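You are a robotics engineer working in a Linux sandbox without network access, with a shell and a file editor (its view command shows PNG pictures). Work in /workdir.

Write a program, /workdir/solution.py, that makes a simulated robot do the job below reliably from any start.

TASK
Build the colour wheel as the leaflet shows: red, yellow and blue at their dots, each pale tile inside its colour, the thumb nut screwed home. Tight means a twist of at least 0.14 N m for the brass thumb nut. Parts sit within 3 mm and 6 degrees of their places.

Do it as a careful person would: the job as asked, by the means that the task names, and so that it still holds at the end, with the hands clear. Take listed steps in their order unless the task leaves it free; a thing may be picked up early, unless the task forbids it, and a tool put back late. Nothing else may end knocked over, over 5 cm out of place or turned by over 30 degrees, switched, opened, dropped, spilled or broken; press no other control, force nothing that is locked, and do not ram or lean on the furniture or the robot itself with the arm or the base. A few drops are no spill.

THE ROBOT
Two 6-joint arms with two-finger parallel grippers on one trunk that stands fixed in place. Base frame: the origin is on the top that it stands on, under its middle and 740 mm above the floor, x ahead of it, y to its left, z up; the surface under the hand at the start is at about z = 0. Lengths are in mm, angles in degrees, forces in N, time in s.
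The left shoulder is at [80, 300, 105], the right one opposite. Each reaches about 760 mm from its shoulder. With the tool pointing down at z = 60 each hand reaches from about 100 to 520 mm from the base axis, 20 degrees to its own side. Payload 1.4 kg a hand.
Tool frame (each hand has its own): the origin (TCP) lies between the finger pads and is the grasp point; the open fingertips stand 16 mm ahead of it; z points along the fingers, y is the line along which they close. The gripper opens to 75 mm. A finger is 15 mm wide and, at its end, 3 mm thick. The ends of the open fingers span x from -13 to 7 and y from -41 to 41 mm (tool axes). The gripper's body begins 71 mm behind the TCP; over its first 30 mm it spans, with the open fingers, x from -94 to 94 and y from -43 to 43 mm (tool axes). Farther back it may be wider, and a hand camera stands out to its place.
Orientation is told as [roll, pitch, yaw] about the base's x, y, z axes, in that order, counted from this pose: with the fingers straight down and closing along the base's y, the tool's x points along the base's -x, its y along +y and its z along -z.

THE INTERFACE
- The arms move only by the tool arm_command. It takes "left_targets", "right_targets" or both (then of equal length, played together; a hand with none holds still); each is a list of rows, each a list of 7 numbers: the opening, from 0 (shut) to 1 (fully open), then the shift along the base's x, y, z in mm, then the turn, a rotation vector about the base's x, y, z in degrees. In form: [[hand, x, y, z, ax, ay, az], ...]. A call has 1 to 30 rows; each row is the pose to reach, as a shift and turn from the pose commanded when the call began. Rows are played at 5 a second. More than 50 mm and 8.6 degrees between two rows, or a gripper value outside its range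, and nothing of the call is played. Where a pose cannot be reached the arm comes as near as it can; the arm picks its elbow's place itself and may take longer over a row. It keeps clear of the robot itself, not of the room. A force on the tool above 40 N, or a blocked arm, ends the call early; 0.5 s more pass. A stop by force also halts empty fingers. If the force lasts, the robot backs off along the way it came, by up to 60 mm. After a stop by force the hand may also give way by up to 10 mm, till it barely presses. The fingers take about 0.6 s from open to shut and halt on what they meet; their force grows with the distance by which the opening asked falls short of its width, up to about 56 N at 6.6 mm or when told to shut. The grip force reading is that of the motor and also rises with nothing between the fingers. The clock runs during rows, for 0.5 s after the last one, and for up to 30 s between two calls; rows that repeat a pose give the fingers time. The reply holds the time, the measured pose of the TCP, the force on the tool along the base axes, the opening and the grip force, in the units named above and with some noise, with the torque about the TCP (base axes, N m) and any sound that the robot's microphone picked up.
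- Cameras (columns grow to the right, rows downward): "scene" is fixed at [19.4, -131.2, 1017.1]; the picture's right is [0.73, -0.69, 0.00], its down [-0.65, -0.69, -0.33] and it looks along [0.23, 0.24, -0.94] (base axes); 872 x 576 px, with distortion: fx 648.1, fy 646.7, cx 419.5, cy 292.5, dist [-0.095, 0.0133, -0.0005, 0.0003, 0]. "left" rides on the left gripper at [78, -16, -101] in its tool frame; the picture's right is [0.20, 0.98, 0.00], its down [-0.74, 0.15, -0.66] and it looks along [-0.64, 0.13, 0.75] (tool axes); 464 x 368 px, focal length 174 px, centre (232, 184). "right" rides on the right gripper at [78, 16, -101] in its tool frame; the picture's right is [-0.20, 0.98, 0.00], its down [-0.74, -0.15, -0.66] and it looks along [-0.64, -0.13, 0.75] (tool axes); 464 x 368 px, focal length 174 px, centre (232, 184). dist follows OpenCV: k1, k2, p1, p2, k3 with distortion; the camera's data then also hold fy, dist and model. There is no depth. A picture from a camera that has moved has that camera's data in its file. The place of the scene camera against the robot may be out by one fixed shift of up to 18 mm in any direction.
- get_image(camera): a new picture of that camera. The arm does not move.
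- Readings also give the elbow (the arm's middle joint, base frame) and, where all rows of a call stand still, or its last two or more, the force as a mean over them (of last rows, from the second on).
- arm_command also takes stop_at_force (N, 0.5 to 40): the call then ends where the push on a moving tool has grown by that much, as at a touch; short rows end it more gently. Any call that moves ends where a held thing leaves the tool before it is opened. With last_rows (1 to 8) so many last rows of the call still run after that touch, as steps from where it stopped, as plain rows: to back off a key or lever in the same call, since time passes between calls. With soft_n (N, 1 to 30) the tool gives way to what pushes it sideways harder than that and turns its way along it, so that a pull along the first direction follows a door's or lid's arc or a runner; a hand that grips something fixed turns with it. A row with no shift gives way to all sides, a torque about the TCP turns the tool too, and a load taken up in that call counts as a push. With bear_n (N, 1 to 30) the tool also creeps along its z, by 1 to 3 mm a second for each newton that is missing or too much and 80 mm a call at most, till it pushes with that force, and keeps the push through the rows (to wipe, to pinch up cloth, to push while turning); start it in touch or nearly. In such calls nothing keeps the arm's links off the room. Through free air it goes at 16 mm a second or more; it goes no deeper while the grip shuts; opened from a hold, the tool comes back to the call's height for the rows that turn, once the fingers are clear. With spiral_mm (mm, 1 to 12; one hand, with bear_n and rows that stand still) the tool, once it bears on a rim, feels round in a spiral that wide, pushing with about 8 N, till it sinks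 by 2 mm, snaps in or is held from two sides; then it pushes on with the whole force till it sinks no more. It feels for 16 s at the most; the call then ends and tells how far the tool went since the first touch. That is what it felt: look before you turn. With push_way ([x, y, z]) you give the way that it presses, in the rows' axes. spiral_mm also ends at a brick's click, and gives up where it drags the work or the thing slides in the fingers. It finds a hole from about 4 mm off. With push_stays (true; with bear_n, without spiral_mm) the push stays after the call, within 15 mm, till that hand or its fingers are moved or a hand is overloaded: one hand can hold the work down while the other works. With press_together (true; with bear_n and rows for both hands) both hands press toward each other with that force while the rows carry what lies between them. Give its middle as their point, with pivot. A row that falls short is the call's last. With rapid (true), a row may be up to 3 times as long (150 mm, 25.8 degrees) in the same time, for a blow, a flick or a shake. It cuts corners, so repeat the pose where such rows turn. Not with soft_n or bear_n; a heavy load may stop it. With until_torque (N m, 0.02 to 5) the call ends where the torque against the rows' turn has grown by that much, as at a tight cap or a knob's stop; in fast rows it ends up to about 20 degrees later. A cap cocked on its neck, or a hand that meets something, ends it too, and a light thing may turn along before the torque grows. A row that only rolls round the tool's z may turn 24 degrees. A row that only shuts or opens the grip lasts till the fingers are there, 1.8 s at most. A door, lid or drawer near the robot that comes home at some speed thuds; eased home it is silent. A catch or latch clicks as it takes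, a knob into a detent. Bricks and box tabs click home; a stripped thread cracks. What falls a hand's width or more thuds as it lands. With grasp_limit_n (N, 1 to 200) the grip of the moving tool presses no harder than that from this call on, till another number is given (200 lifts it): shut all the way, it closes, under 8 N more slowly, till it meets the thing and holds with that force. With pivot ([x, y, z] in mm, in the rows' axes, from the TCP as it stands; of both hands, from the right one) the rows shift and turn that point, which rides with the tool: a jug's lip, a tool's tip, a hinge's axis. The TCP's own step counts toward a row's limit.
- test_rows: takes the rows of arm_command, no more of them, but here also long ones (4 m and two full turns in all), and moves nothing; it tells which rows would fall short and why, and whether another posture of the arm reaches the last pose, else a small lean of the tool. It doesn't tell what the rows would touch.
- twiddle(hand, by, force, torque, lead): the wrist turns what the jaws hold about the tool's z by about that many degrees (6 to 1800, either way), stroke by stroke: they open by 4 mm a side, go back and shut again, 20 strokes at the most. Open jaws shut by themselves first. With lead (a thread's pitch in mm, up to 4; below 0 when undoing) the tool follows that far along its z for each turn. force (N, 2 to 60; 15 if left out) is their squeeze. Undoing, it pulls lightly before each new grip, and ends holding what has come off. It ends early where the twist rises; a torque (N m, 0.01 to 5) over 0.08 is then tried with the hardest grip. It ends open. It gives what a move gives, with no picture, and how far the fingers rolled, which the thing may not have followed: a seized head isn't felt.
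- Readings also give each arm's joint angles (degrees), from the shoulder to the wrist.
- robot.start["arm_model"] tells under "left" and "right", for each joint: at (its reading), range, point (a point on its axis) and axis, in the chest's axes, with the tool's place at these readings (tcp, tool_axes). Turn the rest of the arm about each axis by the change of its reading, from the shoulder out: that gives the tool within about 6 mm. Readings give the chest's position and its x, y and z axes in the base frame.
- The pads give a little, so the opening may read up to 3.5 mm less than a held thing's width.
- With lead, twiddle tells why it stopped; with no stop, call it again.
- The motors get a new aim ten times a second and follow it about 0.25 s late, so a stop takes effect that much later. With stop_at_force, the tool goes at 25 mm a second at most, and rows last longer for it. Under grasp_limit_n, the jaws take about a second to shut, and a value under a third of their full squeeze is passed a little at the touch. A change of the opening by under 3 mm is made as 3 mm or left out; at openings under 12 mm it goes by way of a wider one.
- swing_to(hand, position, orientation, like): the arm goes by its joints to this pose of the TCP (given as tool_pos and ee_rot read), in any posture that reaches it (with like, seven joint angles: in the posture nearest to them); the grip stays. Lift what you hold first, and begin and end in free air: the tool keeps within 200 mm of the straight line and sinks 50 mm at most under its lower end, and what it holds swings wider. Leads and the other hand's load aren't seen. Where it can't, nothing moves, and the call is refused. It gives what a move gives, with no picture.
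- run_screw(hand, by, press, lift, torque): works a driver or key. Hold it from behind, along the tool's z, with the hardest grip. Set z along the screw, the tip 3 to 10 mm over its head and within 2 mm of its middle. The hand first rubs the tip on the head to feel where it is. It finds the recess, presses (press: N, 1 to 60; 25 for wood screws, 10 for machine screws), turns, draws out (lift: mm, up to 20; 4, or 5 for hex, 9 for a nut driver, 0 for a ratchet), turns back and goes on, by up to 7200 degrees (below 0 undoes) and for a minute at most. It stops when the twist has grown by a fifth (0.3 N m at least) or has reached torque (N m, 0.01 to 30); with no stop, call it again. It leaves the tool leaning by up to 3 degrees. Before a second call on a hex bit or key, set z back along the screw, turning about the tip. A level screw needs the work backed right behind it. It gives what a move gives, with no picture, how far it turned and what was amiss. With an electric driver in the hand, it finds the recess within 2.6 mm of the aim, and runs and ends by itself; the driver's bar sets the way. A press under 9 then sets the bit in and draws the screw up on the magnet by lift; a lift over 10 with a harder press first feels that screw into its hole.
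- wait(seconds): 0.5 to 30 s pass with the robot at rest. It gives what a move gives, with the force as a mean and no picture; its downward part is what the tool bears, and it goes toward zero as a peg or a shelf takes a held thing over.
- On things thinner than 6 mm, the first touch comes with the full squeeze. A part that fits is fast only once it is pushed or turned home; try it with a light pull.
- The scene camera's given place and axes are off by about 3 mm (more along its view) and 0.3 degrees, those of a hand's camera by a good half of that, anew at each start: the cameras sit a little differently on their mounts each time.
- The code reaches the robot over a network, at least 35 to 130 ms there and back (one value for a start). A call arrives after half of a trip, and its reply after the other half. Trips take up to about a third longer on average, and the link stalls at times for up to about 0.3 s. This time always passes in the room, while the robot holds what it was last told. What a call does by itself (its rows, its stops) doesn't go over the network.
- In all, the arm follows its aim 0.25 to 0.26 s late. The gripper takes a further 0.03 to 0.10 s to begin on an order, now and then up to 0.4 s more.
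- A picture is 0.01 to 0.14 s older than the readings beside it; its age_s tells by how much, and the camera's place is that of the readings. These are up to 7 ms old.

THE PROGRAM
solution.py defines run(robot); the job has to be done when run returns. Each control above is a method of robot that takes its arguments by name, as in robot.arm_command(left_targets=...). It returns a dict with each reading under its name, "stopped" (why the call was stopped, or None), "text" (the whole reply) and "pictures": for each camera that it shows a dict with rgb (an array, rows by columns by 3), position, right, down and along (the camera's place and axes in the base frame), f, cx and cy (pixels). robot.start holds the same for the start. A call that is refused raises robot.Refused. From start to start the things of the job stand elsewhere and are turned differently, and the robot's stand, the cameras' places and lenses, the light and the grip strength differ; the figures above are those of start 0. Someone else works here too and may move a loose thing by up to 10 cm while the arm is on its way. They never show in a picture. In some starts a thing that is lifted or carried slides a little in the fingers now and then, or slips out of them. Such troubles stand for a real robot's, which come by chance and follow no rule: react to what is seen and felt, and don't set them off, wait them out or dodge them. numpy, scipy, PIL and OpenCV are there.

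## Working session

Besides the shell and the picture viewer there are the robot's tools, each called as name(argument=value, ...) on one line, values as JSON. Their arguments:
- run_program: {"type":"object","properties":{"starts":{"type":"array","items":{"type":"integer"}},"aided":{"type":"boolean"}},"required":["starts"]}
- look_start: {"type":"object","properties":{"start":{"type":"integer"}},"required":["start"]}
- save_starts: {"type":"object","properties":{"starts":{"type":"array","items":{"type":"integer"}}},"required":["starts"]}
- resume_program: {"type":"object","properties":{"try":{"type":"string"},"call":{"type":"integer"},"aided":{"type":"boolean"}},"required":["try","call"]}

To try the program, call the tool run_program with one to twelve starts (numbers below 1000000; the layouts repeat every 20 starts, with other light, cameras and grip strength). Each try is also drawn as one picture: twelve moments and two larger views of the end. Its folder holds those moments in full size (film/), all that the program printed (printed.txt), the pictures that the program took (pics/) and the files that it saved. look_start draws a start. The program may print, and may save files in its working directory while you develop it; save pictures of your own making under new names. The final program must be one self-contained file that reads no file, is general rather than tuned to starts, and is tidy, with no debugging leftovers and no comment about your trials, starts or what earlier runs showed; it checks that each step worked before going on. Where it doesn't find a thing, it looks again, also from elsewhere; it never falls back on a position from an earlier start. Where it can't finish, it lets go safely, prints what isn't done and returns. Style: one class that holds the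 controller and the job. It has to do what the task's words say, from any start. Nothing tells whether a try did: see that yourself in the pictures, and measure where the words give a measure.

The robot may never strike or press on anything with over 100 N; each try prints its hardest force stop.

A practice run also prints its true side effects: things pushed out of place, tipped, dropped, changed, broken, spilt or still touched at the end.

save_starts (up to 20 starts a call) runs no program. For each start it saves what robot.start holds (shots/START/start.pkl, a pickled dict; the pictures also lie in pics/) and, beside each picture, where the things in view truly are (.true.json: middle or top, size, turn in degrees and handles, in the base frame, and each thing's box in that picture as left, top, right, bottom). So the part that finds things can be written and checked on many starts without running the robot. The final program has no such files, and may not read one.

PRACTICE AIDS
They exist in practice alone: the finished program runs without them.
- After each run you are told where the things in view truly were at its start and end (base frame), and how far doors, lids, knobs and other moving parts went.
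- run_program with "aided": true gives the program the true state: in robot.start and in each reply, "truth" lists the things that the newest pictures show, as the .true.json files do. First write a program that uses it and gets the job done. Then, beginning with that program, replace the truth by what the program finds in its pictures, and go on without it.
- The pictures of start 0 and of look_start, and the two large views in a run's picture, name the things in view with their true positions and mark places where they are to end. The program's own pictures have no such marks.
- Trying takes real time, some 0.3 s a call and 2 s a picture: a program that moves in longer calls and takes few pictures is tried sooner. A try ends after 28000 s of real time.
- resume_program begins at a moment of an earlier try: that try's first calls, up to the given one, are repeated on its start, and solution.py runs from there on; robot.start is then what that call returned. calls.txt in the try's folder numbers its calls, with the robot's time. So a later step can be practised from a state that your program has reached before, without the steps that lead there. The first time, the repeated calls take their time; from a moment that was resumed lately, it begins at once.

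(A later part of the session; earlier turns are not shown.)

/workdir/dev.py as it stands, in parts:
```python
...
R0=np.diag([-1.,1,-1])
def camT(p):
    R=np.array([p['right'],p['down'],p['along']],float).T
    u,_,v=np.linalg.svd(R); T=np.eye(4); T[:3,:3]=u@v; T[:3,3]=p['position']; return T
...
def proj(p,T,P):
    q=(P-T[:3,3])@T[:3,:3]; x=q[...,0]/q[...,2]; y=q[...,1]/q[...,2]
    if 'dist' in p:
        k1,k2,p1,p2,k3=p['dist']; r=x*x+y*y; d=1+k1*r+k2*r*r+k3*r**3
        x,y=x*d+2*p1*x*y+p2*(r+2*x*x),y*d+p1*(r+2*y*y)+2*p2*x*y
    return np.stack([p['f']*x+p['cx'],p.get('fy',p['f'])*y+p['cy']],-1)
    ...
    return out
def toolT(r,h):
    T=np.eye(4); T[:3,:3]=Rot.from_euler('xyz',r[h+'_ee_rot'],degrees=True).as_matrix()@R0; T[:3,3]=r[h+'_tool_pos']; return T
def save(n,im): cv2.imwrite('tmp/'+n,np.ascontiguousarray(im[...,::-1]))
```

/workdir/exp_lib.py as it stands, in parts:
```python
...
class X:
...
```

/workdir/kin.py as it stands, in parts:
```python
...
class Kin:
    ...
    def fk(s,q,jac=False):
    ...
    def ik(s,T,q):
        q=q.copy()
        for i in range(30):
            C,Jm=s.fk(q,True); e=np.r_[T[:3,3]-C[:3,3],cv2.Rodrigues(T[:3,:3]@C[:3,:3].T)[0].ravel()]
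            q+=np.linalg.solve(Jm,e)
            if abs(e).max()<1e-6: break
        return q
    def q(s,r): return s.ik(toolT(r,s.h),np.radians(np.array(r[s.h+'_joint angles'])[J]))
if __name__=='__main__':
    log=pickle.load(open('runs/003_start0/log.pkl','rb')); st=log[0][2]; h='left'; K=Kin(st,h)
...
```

View /workdir/tmp/a.png

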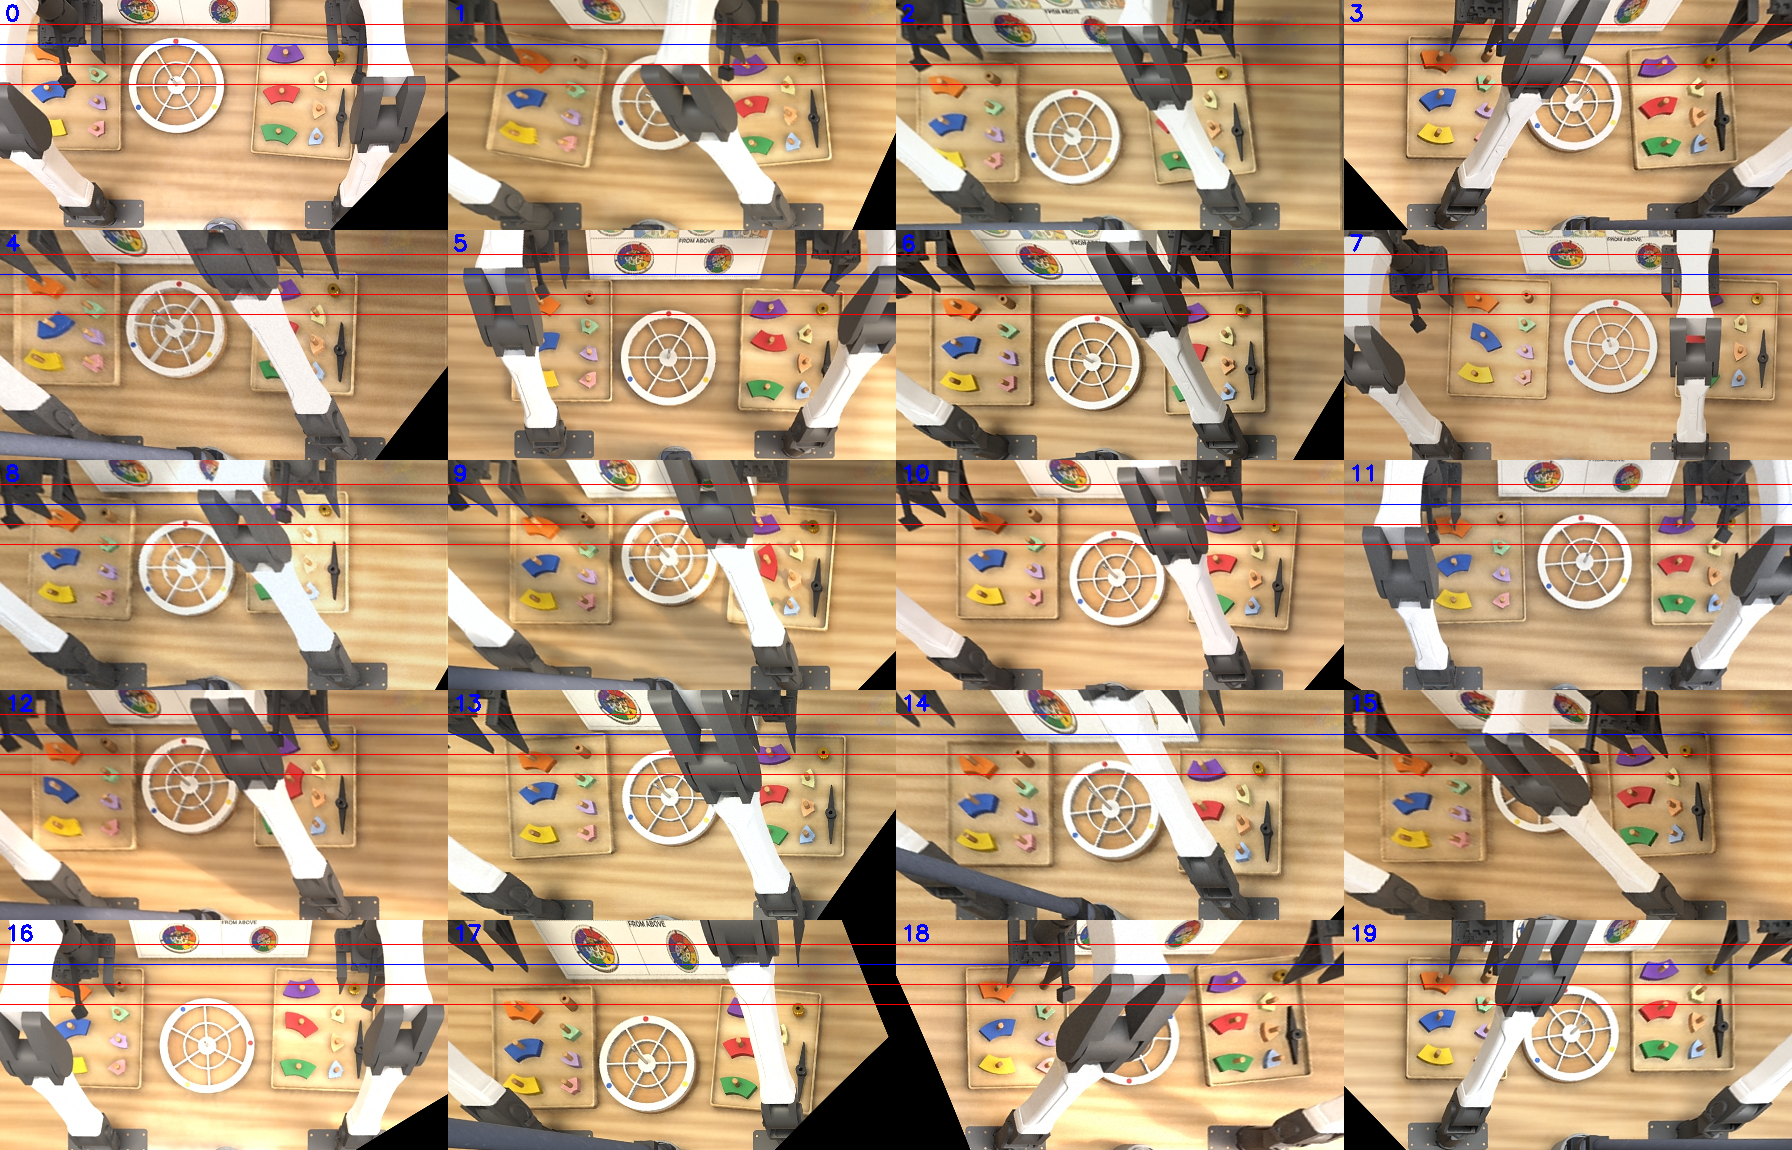

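```bash
cd /workdir; python3 -c "
from dev import *
R=pickle.load(open('tmp/cal.pkl','rb')); o=R[6][0]
ims=[]
p,T,r=o['left'][21]; X=np.linalg.inv(toolT(r,'left'))@camT(p)
x,z=np.meshgrid(np.arange(30,-110,-.25),np.arange(-90,30,.25)); uv=proj(p,X,np.stack([x,np.full_like(x,37.5),z],-1)).astype(np.float32)
g=lambda im:(255*(im/255.)**.5).astype(np.uint8)
im=g(cv2.remap(p['rgb'],uv[...,0],uv[...,1],cv2.INTER_CUBIC))
for k in range(-100,30,20):
    cv2.line(im,((30-k)*4,0),((30-k)*4,480),(255,0,0)); cv2.putText(im,str(k),((30-k)*4,12),0,.4,(0,0,255))
    cv2.line(im,(0,(k+90)*4),(560,(k+90)*4),(255,0,0)); cv2.putText(im,str(k),(0,(k+90)*4),0,.4,(0,0,255))
b=g(cv2.resize(p['rgb'][130:370,60:400],None,fx=2,fy=2)[:480]); b=np.pad(b,((0,480-len(b)),(0,0),(0,0)))
c=g(cv2.resize(o['left'][25][0]['rgb'][130:370,130:340],None,fx=2,fy=2)[:480]); c=np.pad(c,((0,480-len(c)),(0,0),(0,0)))
save('a.png',np.hstack([im,b,c]))
"
```

```text
(no output)
```

View /workdir/tmp/a.png

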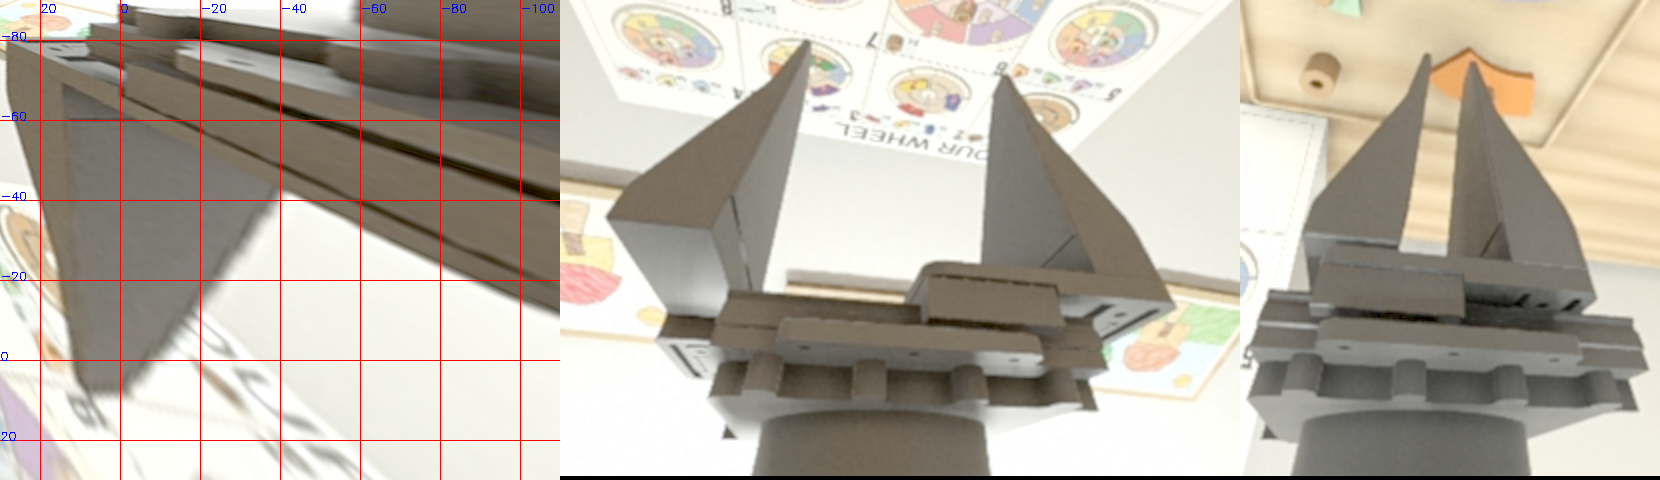

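```bash
cd /workdir; python3 - <<'EOF'
k=open('kin.py').read(); k=k[k.index('J=[0'):k.index("if __name__")]
d=open('dev.py').read(); d=d[d.index('def toolT'):d.index('def save')]
body='''
import cv2
def run(robot):
    x=X(robot); rng=np.random.default_rng(0); out=[]
    h='left'; K=Kin(robot.start,h); C=[toolT(robot.start,h)]
    def play(qs,tag):
        rows=[]
        for q in qs:
            T=K.fk(q); rows.append([1.,*map(float,T[:3,3]-C[0][:3,3]),*map(float,Rot.from_matrix(T[:3,:3]@C[0][:3,:3].T).as_rotvec(degrees=True))])
        C[0]=T; r=robot.arm_command(left_targets=rows); out.append((tag,np.degrees(qs[-1]),np.degrees(K.q(r)),r[h+'_joint angles'],r[h+'_tool_pos'],r[h+'_ee_rot'],T[:3,3],r[h+'_force'],r['time_s'])); return r
    q=K.q(robot.start); T=np.eye(4); T[:3,:3]=R0; T[:3,3]=[400,300,85]; q0=K.ik(T,q); R=np.radians
    play([q+(q0-q)*i/4 for i in range(1,5)],'go')
    D=R([1.2,-2.2,-2.2,1.6,1.2,1.6])
    for n in (1,2,4,8):
        for i in range(10):
            t=q0+R(rng.uniform(-.4,.4,6))
            play([t+D,t+D]+[t+D*(1-(j+1)/n) for j in range(n)],'A%d'%n)
            if i<3: play([t,t,t],'rest%d'%n)
    A=R([.7,1.2,1.2,.9,.7,.9])
    for per,m in ((1,12),(1,24),(2,12)):
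        for i in range(10):
            t=q0+R(rng.uniform(-.6,.6,6))
            play([t+A*(1-j/m)*(-1)**j*np.array([1,1,-1,1,1,1]) for j in range(m) for _ in range(per)]+[t],'D%d_%d'%(per,m))
    for j in range(6):
        t=q0.copy()
        play([t+D,t+D,t+D/2,t],'reset')
        for s in (-np.sign(D[j]),np.sign(D[j])):
            for i in range(14):
                t=t.copy(); t[j]+=s*R(.15); play([t],'S%d'%j)
    pickle.dump(out,open('fr.pkl','wb'))
'''
open('solution.py','w').write(open('exp_lib.py').read()+k+d+body)
EOF
```

```text
(no output)
```

run_program(starts=[2,5])

```text
start 2: the program ran to its end; ended at 369 s after 257 calls; force stops 0; side effects: none; picture: runs/005_start2/film.png
truly, at the start (base frame, mm): colour wheel board middle [253.0, 106.0, 34.0], turned -94.0 degrees; large red tile middle [292.0, -143.0, 18.0], turned -75.0 degrees; large orange tile middle [381.0, 427.0, 18.0], turned -102.0 degrees; large yellow tile middle [201.0, 426.0, 18.0], turned 80.0 degrees; large green tile middle [195.0, -154.0, 18.0], turned -89.0 degrees; large blue tile middle [287.0, 422.0, 18.0], turned -76.0 degrees; large purple tile middle [393.0, -132.0, 18.0], turned 103.0 degrees; small pale red tile middle [194.0, 306.0, 18.0], turned -60.0 degrees; small pale orange tile middle [275.0, -241.0, 18.0], turned 12.0 degrees; small pale yellow tile middle [344.0, -230.0, 18.0], turned -163.0 degrees; small pale green tile middle [327.0, 310.0, 18.0], turned -110.0 degrees; small pale blue tile middle [205.0, -249.0, 18.0], turned -13.0 degrees; small pale purple tile middle [262.0, 305.0, 18.0], turned 70.0 degrees; wooden spacer middle [396.0, 306.0, 16.0], turned -90.0 degrees; black pointer middle [267.0, -299.0, 11.0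], turned -83.0 degrees; brass thumb nut middle [410.0, -261.0, 11.0], turned 97.0 degrees
truly, at the end (base frame, mm): colour wheel board middle [253.0, 106.0, 34.0], turned -94.0 degrees; large red tile middle [292.0, -143.0, 18.0], turned -75.0 degrees; large orange tile middle [381.0, 427.0, 18.0], turned -102.0 degrees; large yellow tile middle [201.0, 426.0, 18.0], turned 80.0 degrees; large green tile middle [195.0, -154.0, 18.0], turned -89.0 degrees; large blue tile middle [287.0, 422.0, 18.0], turned -76.0 degrees; large purple tile middle [393.0, -132.0, 18.0], turned 103.0 degrees; small pale red tile middle [194.0, 306.0, 18.0], turned -60.0 degrees; small pale orange tile middle [275.0, -241.0, 18.0], turned 12.0 degrees; small pale yellow tile middle [344.0, -230.0, 18.0], turned -163.0 degrees; small pale green tile middle [327.0, 310.0, 18.0], turned -110.0 degrees; small pale blue tile middle [205.0, -249.0, 18.0], turned -13.0 degrees; small pale purple tile middle [262.0, 305.0, 18.0], turned 70.0 degrees; wooden spacer middle [396.0, 306.0, 16.0], turned -90.0 degrees; black pointer middle [267.0, -299.0, 11.0], turned -83.0 degrees; brass thumb nut middle [410.0, -261.0, 11.0], turned 97.0 degrees

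start 5: the program ran to its end; ended at 362 s after 257 calls; force stops 0; side effects: none; picture: runs/005_start5/film.png
truly, at the start (base frame, mm): colour wheel board middle [270.0, 17.0, 34.0], turned -91.0 degrees; large red tile middle [313.0, -234.0, 18.0], turned 78.0 degrees; large orange tile middle [404.0, 331.0, 18.0], turned -102.0 degrees; large yellow tile middle [223.0, 331.0, 18.0], turned 80.0 degrees; large green tile middle [194.0, -222.0, 18.0], turned -98.0 degrees; large blue tile middle [310.0, 327.0, 18.0], turned -76.0 degrees; large purple tile middle [392.0, -231.0, 18.0], turned 94.0 degrees; small pale red tile middle [216.0, 211.0, 18.0], turned -60.0 degrees; small pale orange tile middle [259.0, -320.0, 18.0], turned 3.0 degrees; small pale yellow tile middle [329.0, -320.0, 18.0], turned -172.0 degrees; small pale green tile middle [349.0, 214.0, 18.0], turned -110.0 degrees; small pale blue tile middle [189.0, -318.0, 18.0], turned -22.0 degrees; small pale purple tile middle [284.0, 210.0, 18.0], turned 70.0 degrees; wooden spacer middle [418.0, 210.0, 16.0], turned -90.0 degrees; black pointer middle [242.0, -376.0, 11.0], turned -92.0 degrees; brass thumb nut middle [390.0, -361.0, 11.0], turned 88.0 degrees
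truly, at the end (base frame, mm): colour wheel board middle [270.0, 17.0, 34.0], turned -91.0 degrees; large red tile middle [313.0, -234.0, 18.0], turned 78.0 degrees; large orange tile middle [404.0, 331.0, 18.0], turned -102.0 degrees; large yellow tile middle [223.0, 331.0, 18.0], turned 80.0 degrees; large green tile middle [194.0, -222.0, 18.0], turned -98.0 degrees; large blue tile middle [310.0, 327.0, 18.0], turned -76.0 degrees; large purple tile middle [392.0, -231.0, 18.0], turned 94.0 degrees; small pale red tile middle [216.0, 211.0, 18.0], turned -60.0 degrees; small pale orange tile middle [259.0, -320.0, 18.0], turned 3.0 degrees; small pale yellow tile middle [329.0, -320.0, 18.0], turned -172.0 degrees; small pale green tile middle [349.0, 214.0, 18.0], turned -110.0 degrees; small pale blue tile middle [189.0, -318.0, 18.0], turned -22.0 degrees; small pale purple tile middle [284.0, 210.0, 18.0], turned 70.0 degrees; wooden spacer middle [418.0, 210.0, 16.0], turned -90.0 degrees; black pointer middle [242.0, -376.0, 11.0], turned -92.0 degrees; brass thumb nut middle [390.0, -361.0, 11.0], turned 88.0 degrees
```

```bash
cd /workdir; cat > fr.py <<'EOF'
import pickle,numpy as np,glob
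np.set_printoptions(precision=2,suppress=True,linewidth=200)
for f in sorted(glob.glob('runs/005*/fr.pkl')):
    o=pickle.load(open(f,'rb')); print(f)
    for tag in ('A1','A2','A4','A8','D1_12','D1_24','D2_12'):
        L=[r for r in o if r[0]==tag]; e=np.array([r[1]-np.array(r[3])[[0,1,3,4,5,6]] for r in L]); p=np.array([r[6]-r[4] for r in L])
        print(tag,e.mean(0),e.std(0),p.mean(0),p.std(0))
    print('creep',np.array([np.array(o[i][4])-o[i-1][4] for i in range(len(o)) if o[i][0].startswith('rest')]).T)
    for j in range(6):
        L=[r for r in o if r[0]=='S%d'%j]; print(j,np.array([r[1][j]-r[2][j] for r in L]))
EOF
python3 fr.py
```

```text
runs/005_start2/fr.pkl
A1 [-0.32  0.89  0.31 -0.04 -0.34 -0.4 ] [0.13 0.1  0.22 0.14 0.09 0.19] [-1.29  1.27 -6.12] [0.51 0.95 0.6 ]
A2 [-0.3   0.84  0.29 -0.14 -0.39 -0.39] [0.1  0.15 0.3  0.24 0.14 0.11] [-0.72  0.86 -5.86] [0.58 0.54 0.88]
A4 [-0.15  0.62  0.42 -0.24 -0.39 -0.43] [0.06 0.18 0.31 0.19 0.1  0.09] [-0.88  0.21 -5.05] [0.58 0.47 0.94]
A8 [-0.24  0.65  0.33 -0.16 -0.44 -0.44] [0.09 0.18 0.23 0.16 0.07 0.12] [-0.74  0.43 -4.89] [0.4  0.42 0.68]
D1_12 [ 0.01 -0.23 -0.08 -0.   -0.05  0.02] [0.07 0.13 0.16 0.15 0.07 0.09] [ 0.73 -0.1   1.59] [0.59 0.42 0.78]
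D1_24 [-0.02 -0.13 -0.1   0.05 -0.06 -0.  ] [0.07 0.13 0.11 0.11 0.09 0.09] [0.51 0.   1.14] [0.67 0.33 0.47]
D2_12 [-0.03 -0.1  -0.11  0.02 -0.   -0.01] [0.09 0.1  0.11 0.08 0.09 0.14] [0.79 0.22 1.09] [0.47 0.38 0.78]
creep [[-0.4  0.1 -0.3 -0.1 -0.1 -0.1 -0.1  0.   0.   0.  -0.1 -0.1]
 [ 1.   0.2  0.  -0.1  0.1  0.1  0.   0.1  0.   0.1  0.   0. ]
 [-2.1 -1.1 -0.4 -0.5 -0.1 -0.5  0.  -0.2 -0.1 -0.1  0.  -0.1]]
0 [-0.27 -0.33 -0.25 -0.29 -0.17 -0.28 -0.42 -0.34 -0.31 -0.46 -0.44 -0.48 -0.64 -0.52 -0.37 -0.25 -0.14 -0.05  0.13  0.09  0.1   0.11  0.13  0.26  0.2   0.18  0.21  0.14]
1 [ 0.72  0.87  0.53  0.65  0.88  0.98  1.01  1.1   0.57  0.74  0.86  0.82  0.97  1.12  0.97  0.82  0.67  0.54  0.39  0.24  0.09 -0.05 -0.2  -0.35 -0.55 -0.61 -0.76 -0.91]
2 [ 0.26  0.14  0.11  0.03  0.23  0.38  0.26 -0.2   0.04  0.06  0.16  0.3  -0.05  0.01 -0.14 -0.29 -0.2  -0.4  -0.52 -0.67 -0.42 -0.45 -0.6  -0.52 -0.63 -0.53 -0.68 -0.5 ]
3 [-0.04 -0.15 -0.16 -0.39 -0.54  0.13 -0.15 -0.18 -0.23 -0.38  0.02 -0.1  -0.26 -0.41 -0.28 -0.13  0.05  0.24  0.22  0.35  0.52  0.56  0.77  0.77  0.96  0.26  0.29  0.46]
4 [-0.55 -0.51 -0.66 -0.4  -0.55 -0.3  -0.45 -0.6  -0.35 -0.5  -0.65 -0.4  -0.55 -0.7  -0.55 -0.4  -0.25 -0.2   0.05 -0.    0.15  0.3   0.15  0.3   0.35  0.5   0.35  0.5 ]
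5 [-0.68 -0.83 -0.74 -0.85 -0.82 -0.97 -0.81 -0.63 -0.8  -0.59 -0.74 -0.68 -0.83 -0.69 -0.55 -0.4  -0.32 -0.17 -0.2   0.01  0.16  0.31 -0.03  0.12  0.27  0.42  0.06  0.21]
runs/005_start5/fr.pkl
A1 [-0.37  1.05  0.16  0.02 -0.33 -0.35] [0.2  0.24 0.41 0.22 0.16 0.17] [-1.01  1.48 -6.41] [1.33 1.35 0.89]
A2 [-0.41  0.79  0.54 -0.27 -0.47 -0.51] [0.16 0.13 0.3  0.28 0.11 0.19] [-1.33  1.46 -6.52] [0.62 1.11 1.36]
A4 [-0.27  0.76  0.29 -0.22 -0.4  -0.42] [0.1  0.12 0.23 0.12 0.14 0.09] [-0.58  0.77 -5.5 ] [0.53 0.44 0.81]
A8 [-0.29  0.75  0.07  0.01 -0.36 -0.42] [0.1  0.16 0.22 0.15 0.1  0.12] [-0.49  0.96 -4.47] [0.59 0.48 0.91]
D1_12 [-0.03 -0.1  -0.34  0.16 -0.1  -0.02] [0.09 0.11 0.09 0.11 0.08 0.06] [ 1.05 -0.05  1.9 ] [0.63 0.52 0.55]
D1_24 [-0.02 -0.11 -0.16  0.02 -0.03  0.06] [0.08 0.11 0.25 0.21 0.05 0.14] [ 0.78 -0.15  1.2 ] [0.68 0.48 0.87]
D2_12 [-0.03 -0.01 -0.35  0.18 -0.08  0.05] [0.04 0.12 0.22 0.16 0.1  0.07] [ 0.91 -0.09  1.29] [0.55 0.29 0.65]
creep [[-0.5 -0.3 -0.1 -0.1  0.1 -0.1  0.1 -0.1 -0.1  0.  -0.1  0. ]
 [ 1.3  1.3  0.1  0.1  0.3  0.2  0.1  0.   0.1  0.4  0.1  0. ]
 [-2.2  0.   0.   0.  -1.2 -0.1 -0.1 -0.1  0.   0.  -0.1 -0.1]]
0 [-0.29 -0.41 -0.32 -0.4  -0.39 -0.21 -0.36 -0.33 -0.17 -0.23 -0.32 -0.21 -0.32 -0.25 -0.2  -0.07  0.05  0.05  0.13  0.26  0.33  0.42  0.47  0.28  0.46  0.6   0.51  0.27]
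1 [ 0.3   0.32  0.5   0.31  0.42  0.65  0.72  0.43  0.58  0.74  0.95  0.81  0.88  0.92  0.84  0.72  0.55  0.46  0.25  0.1   0.07 -0.08 -0.31 -0.48 -0.56 -0.64 -0.78 -0.45]
2 [ 0.09 -0.02 -0.01  0.12  0.19 -0.12  0.08  0.13  0.22  0.24  0.41 -0.11 -0.03  0.1  -0.07 -0.23 -0.36 -0.4  -0.53 -0.75 -0.74 -0.86 -0.62 -0.63 -0.69 -0.77 -0.78 -0.56]
3 [ 0.01 -0.23 -0.38  0.47  0.22  0.09 -0.06  0.09 -0.07 -0.28 -0.25 -0.4  -0.42 -0.59 -0.45  0.03  0.23  0.41  0.46  0.06  0.3   0.44  0.17  0.29  0.43  0.31  0.4   0.54]
4 [-0.56 -0.41 -0.56 -0.71 -0.35 -0.5  -0.65 -0.3  -0.45 -0.6  -0.75 -0.4  -0.55 -0.7  -0.55 -0.4  -0.25 -0.2  -0.05  0.1   0.25 -0.1   0.15  0.3   0.45  0.2   0.35  0.5 ]
5 [-0.48 -0.36 -0.42 -0.55 -0.17 -0.29 -0.47 -0.27 -0.52 -0.55 -0.68 -0.83 -0.23 -0.38 -0.2  -0.05  0.1   0.25  0.15  0.3   0.45  0.57  0.24  0.39  0.54  0.75  0.37  0.47]
```

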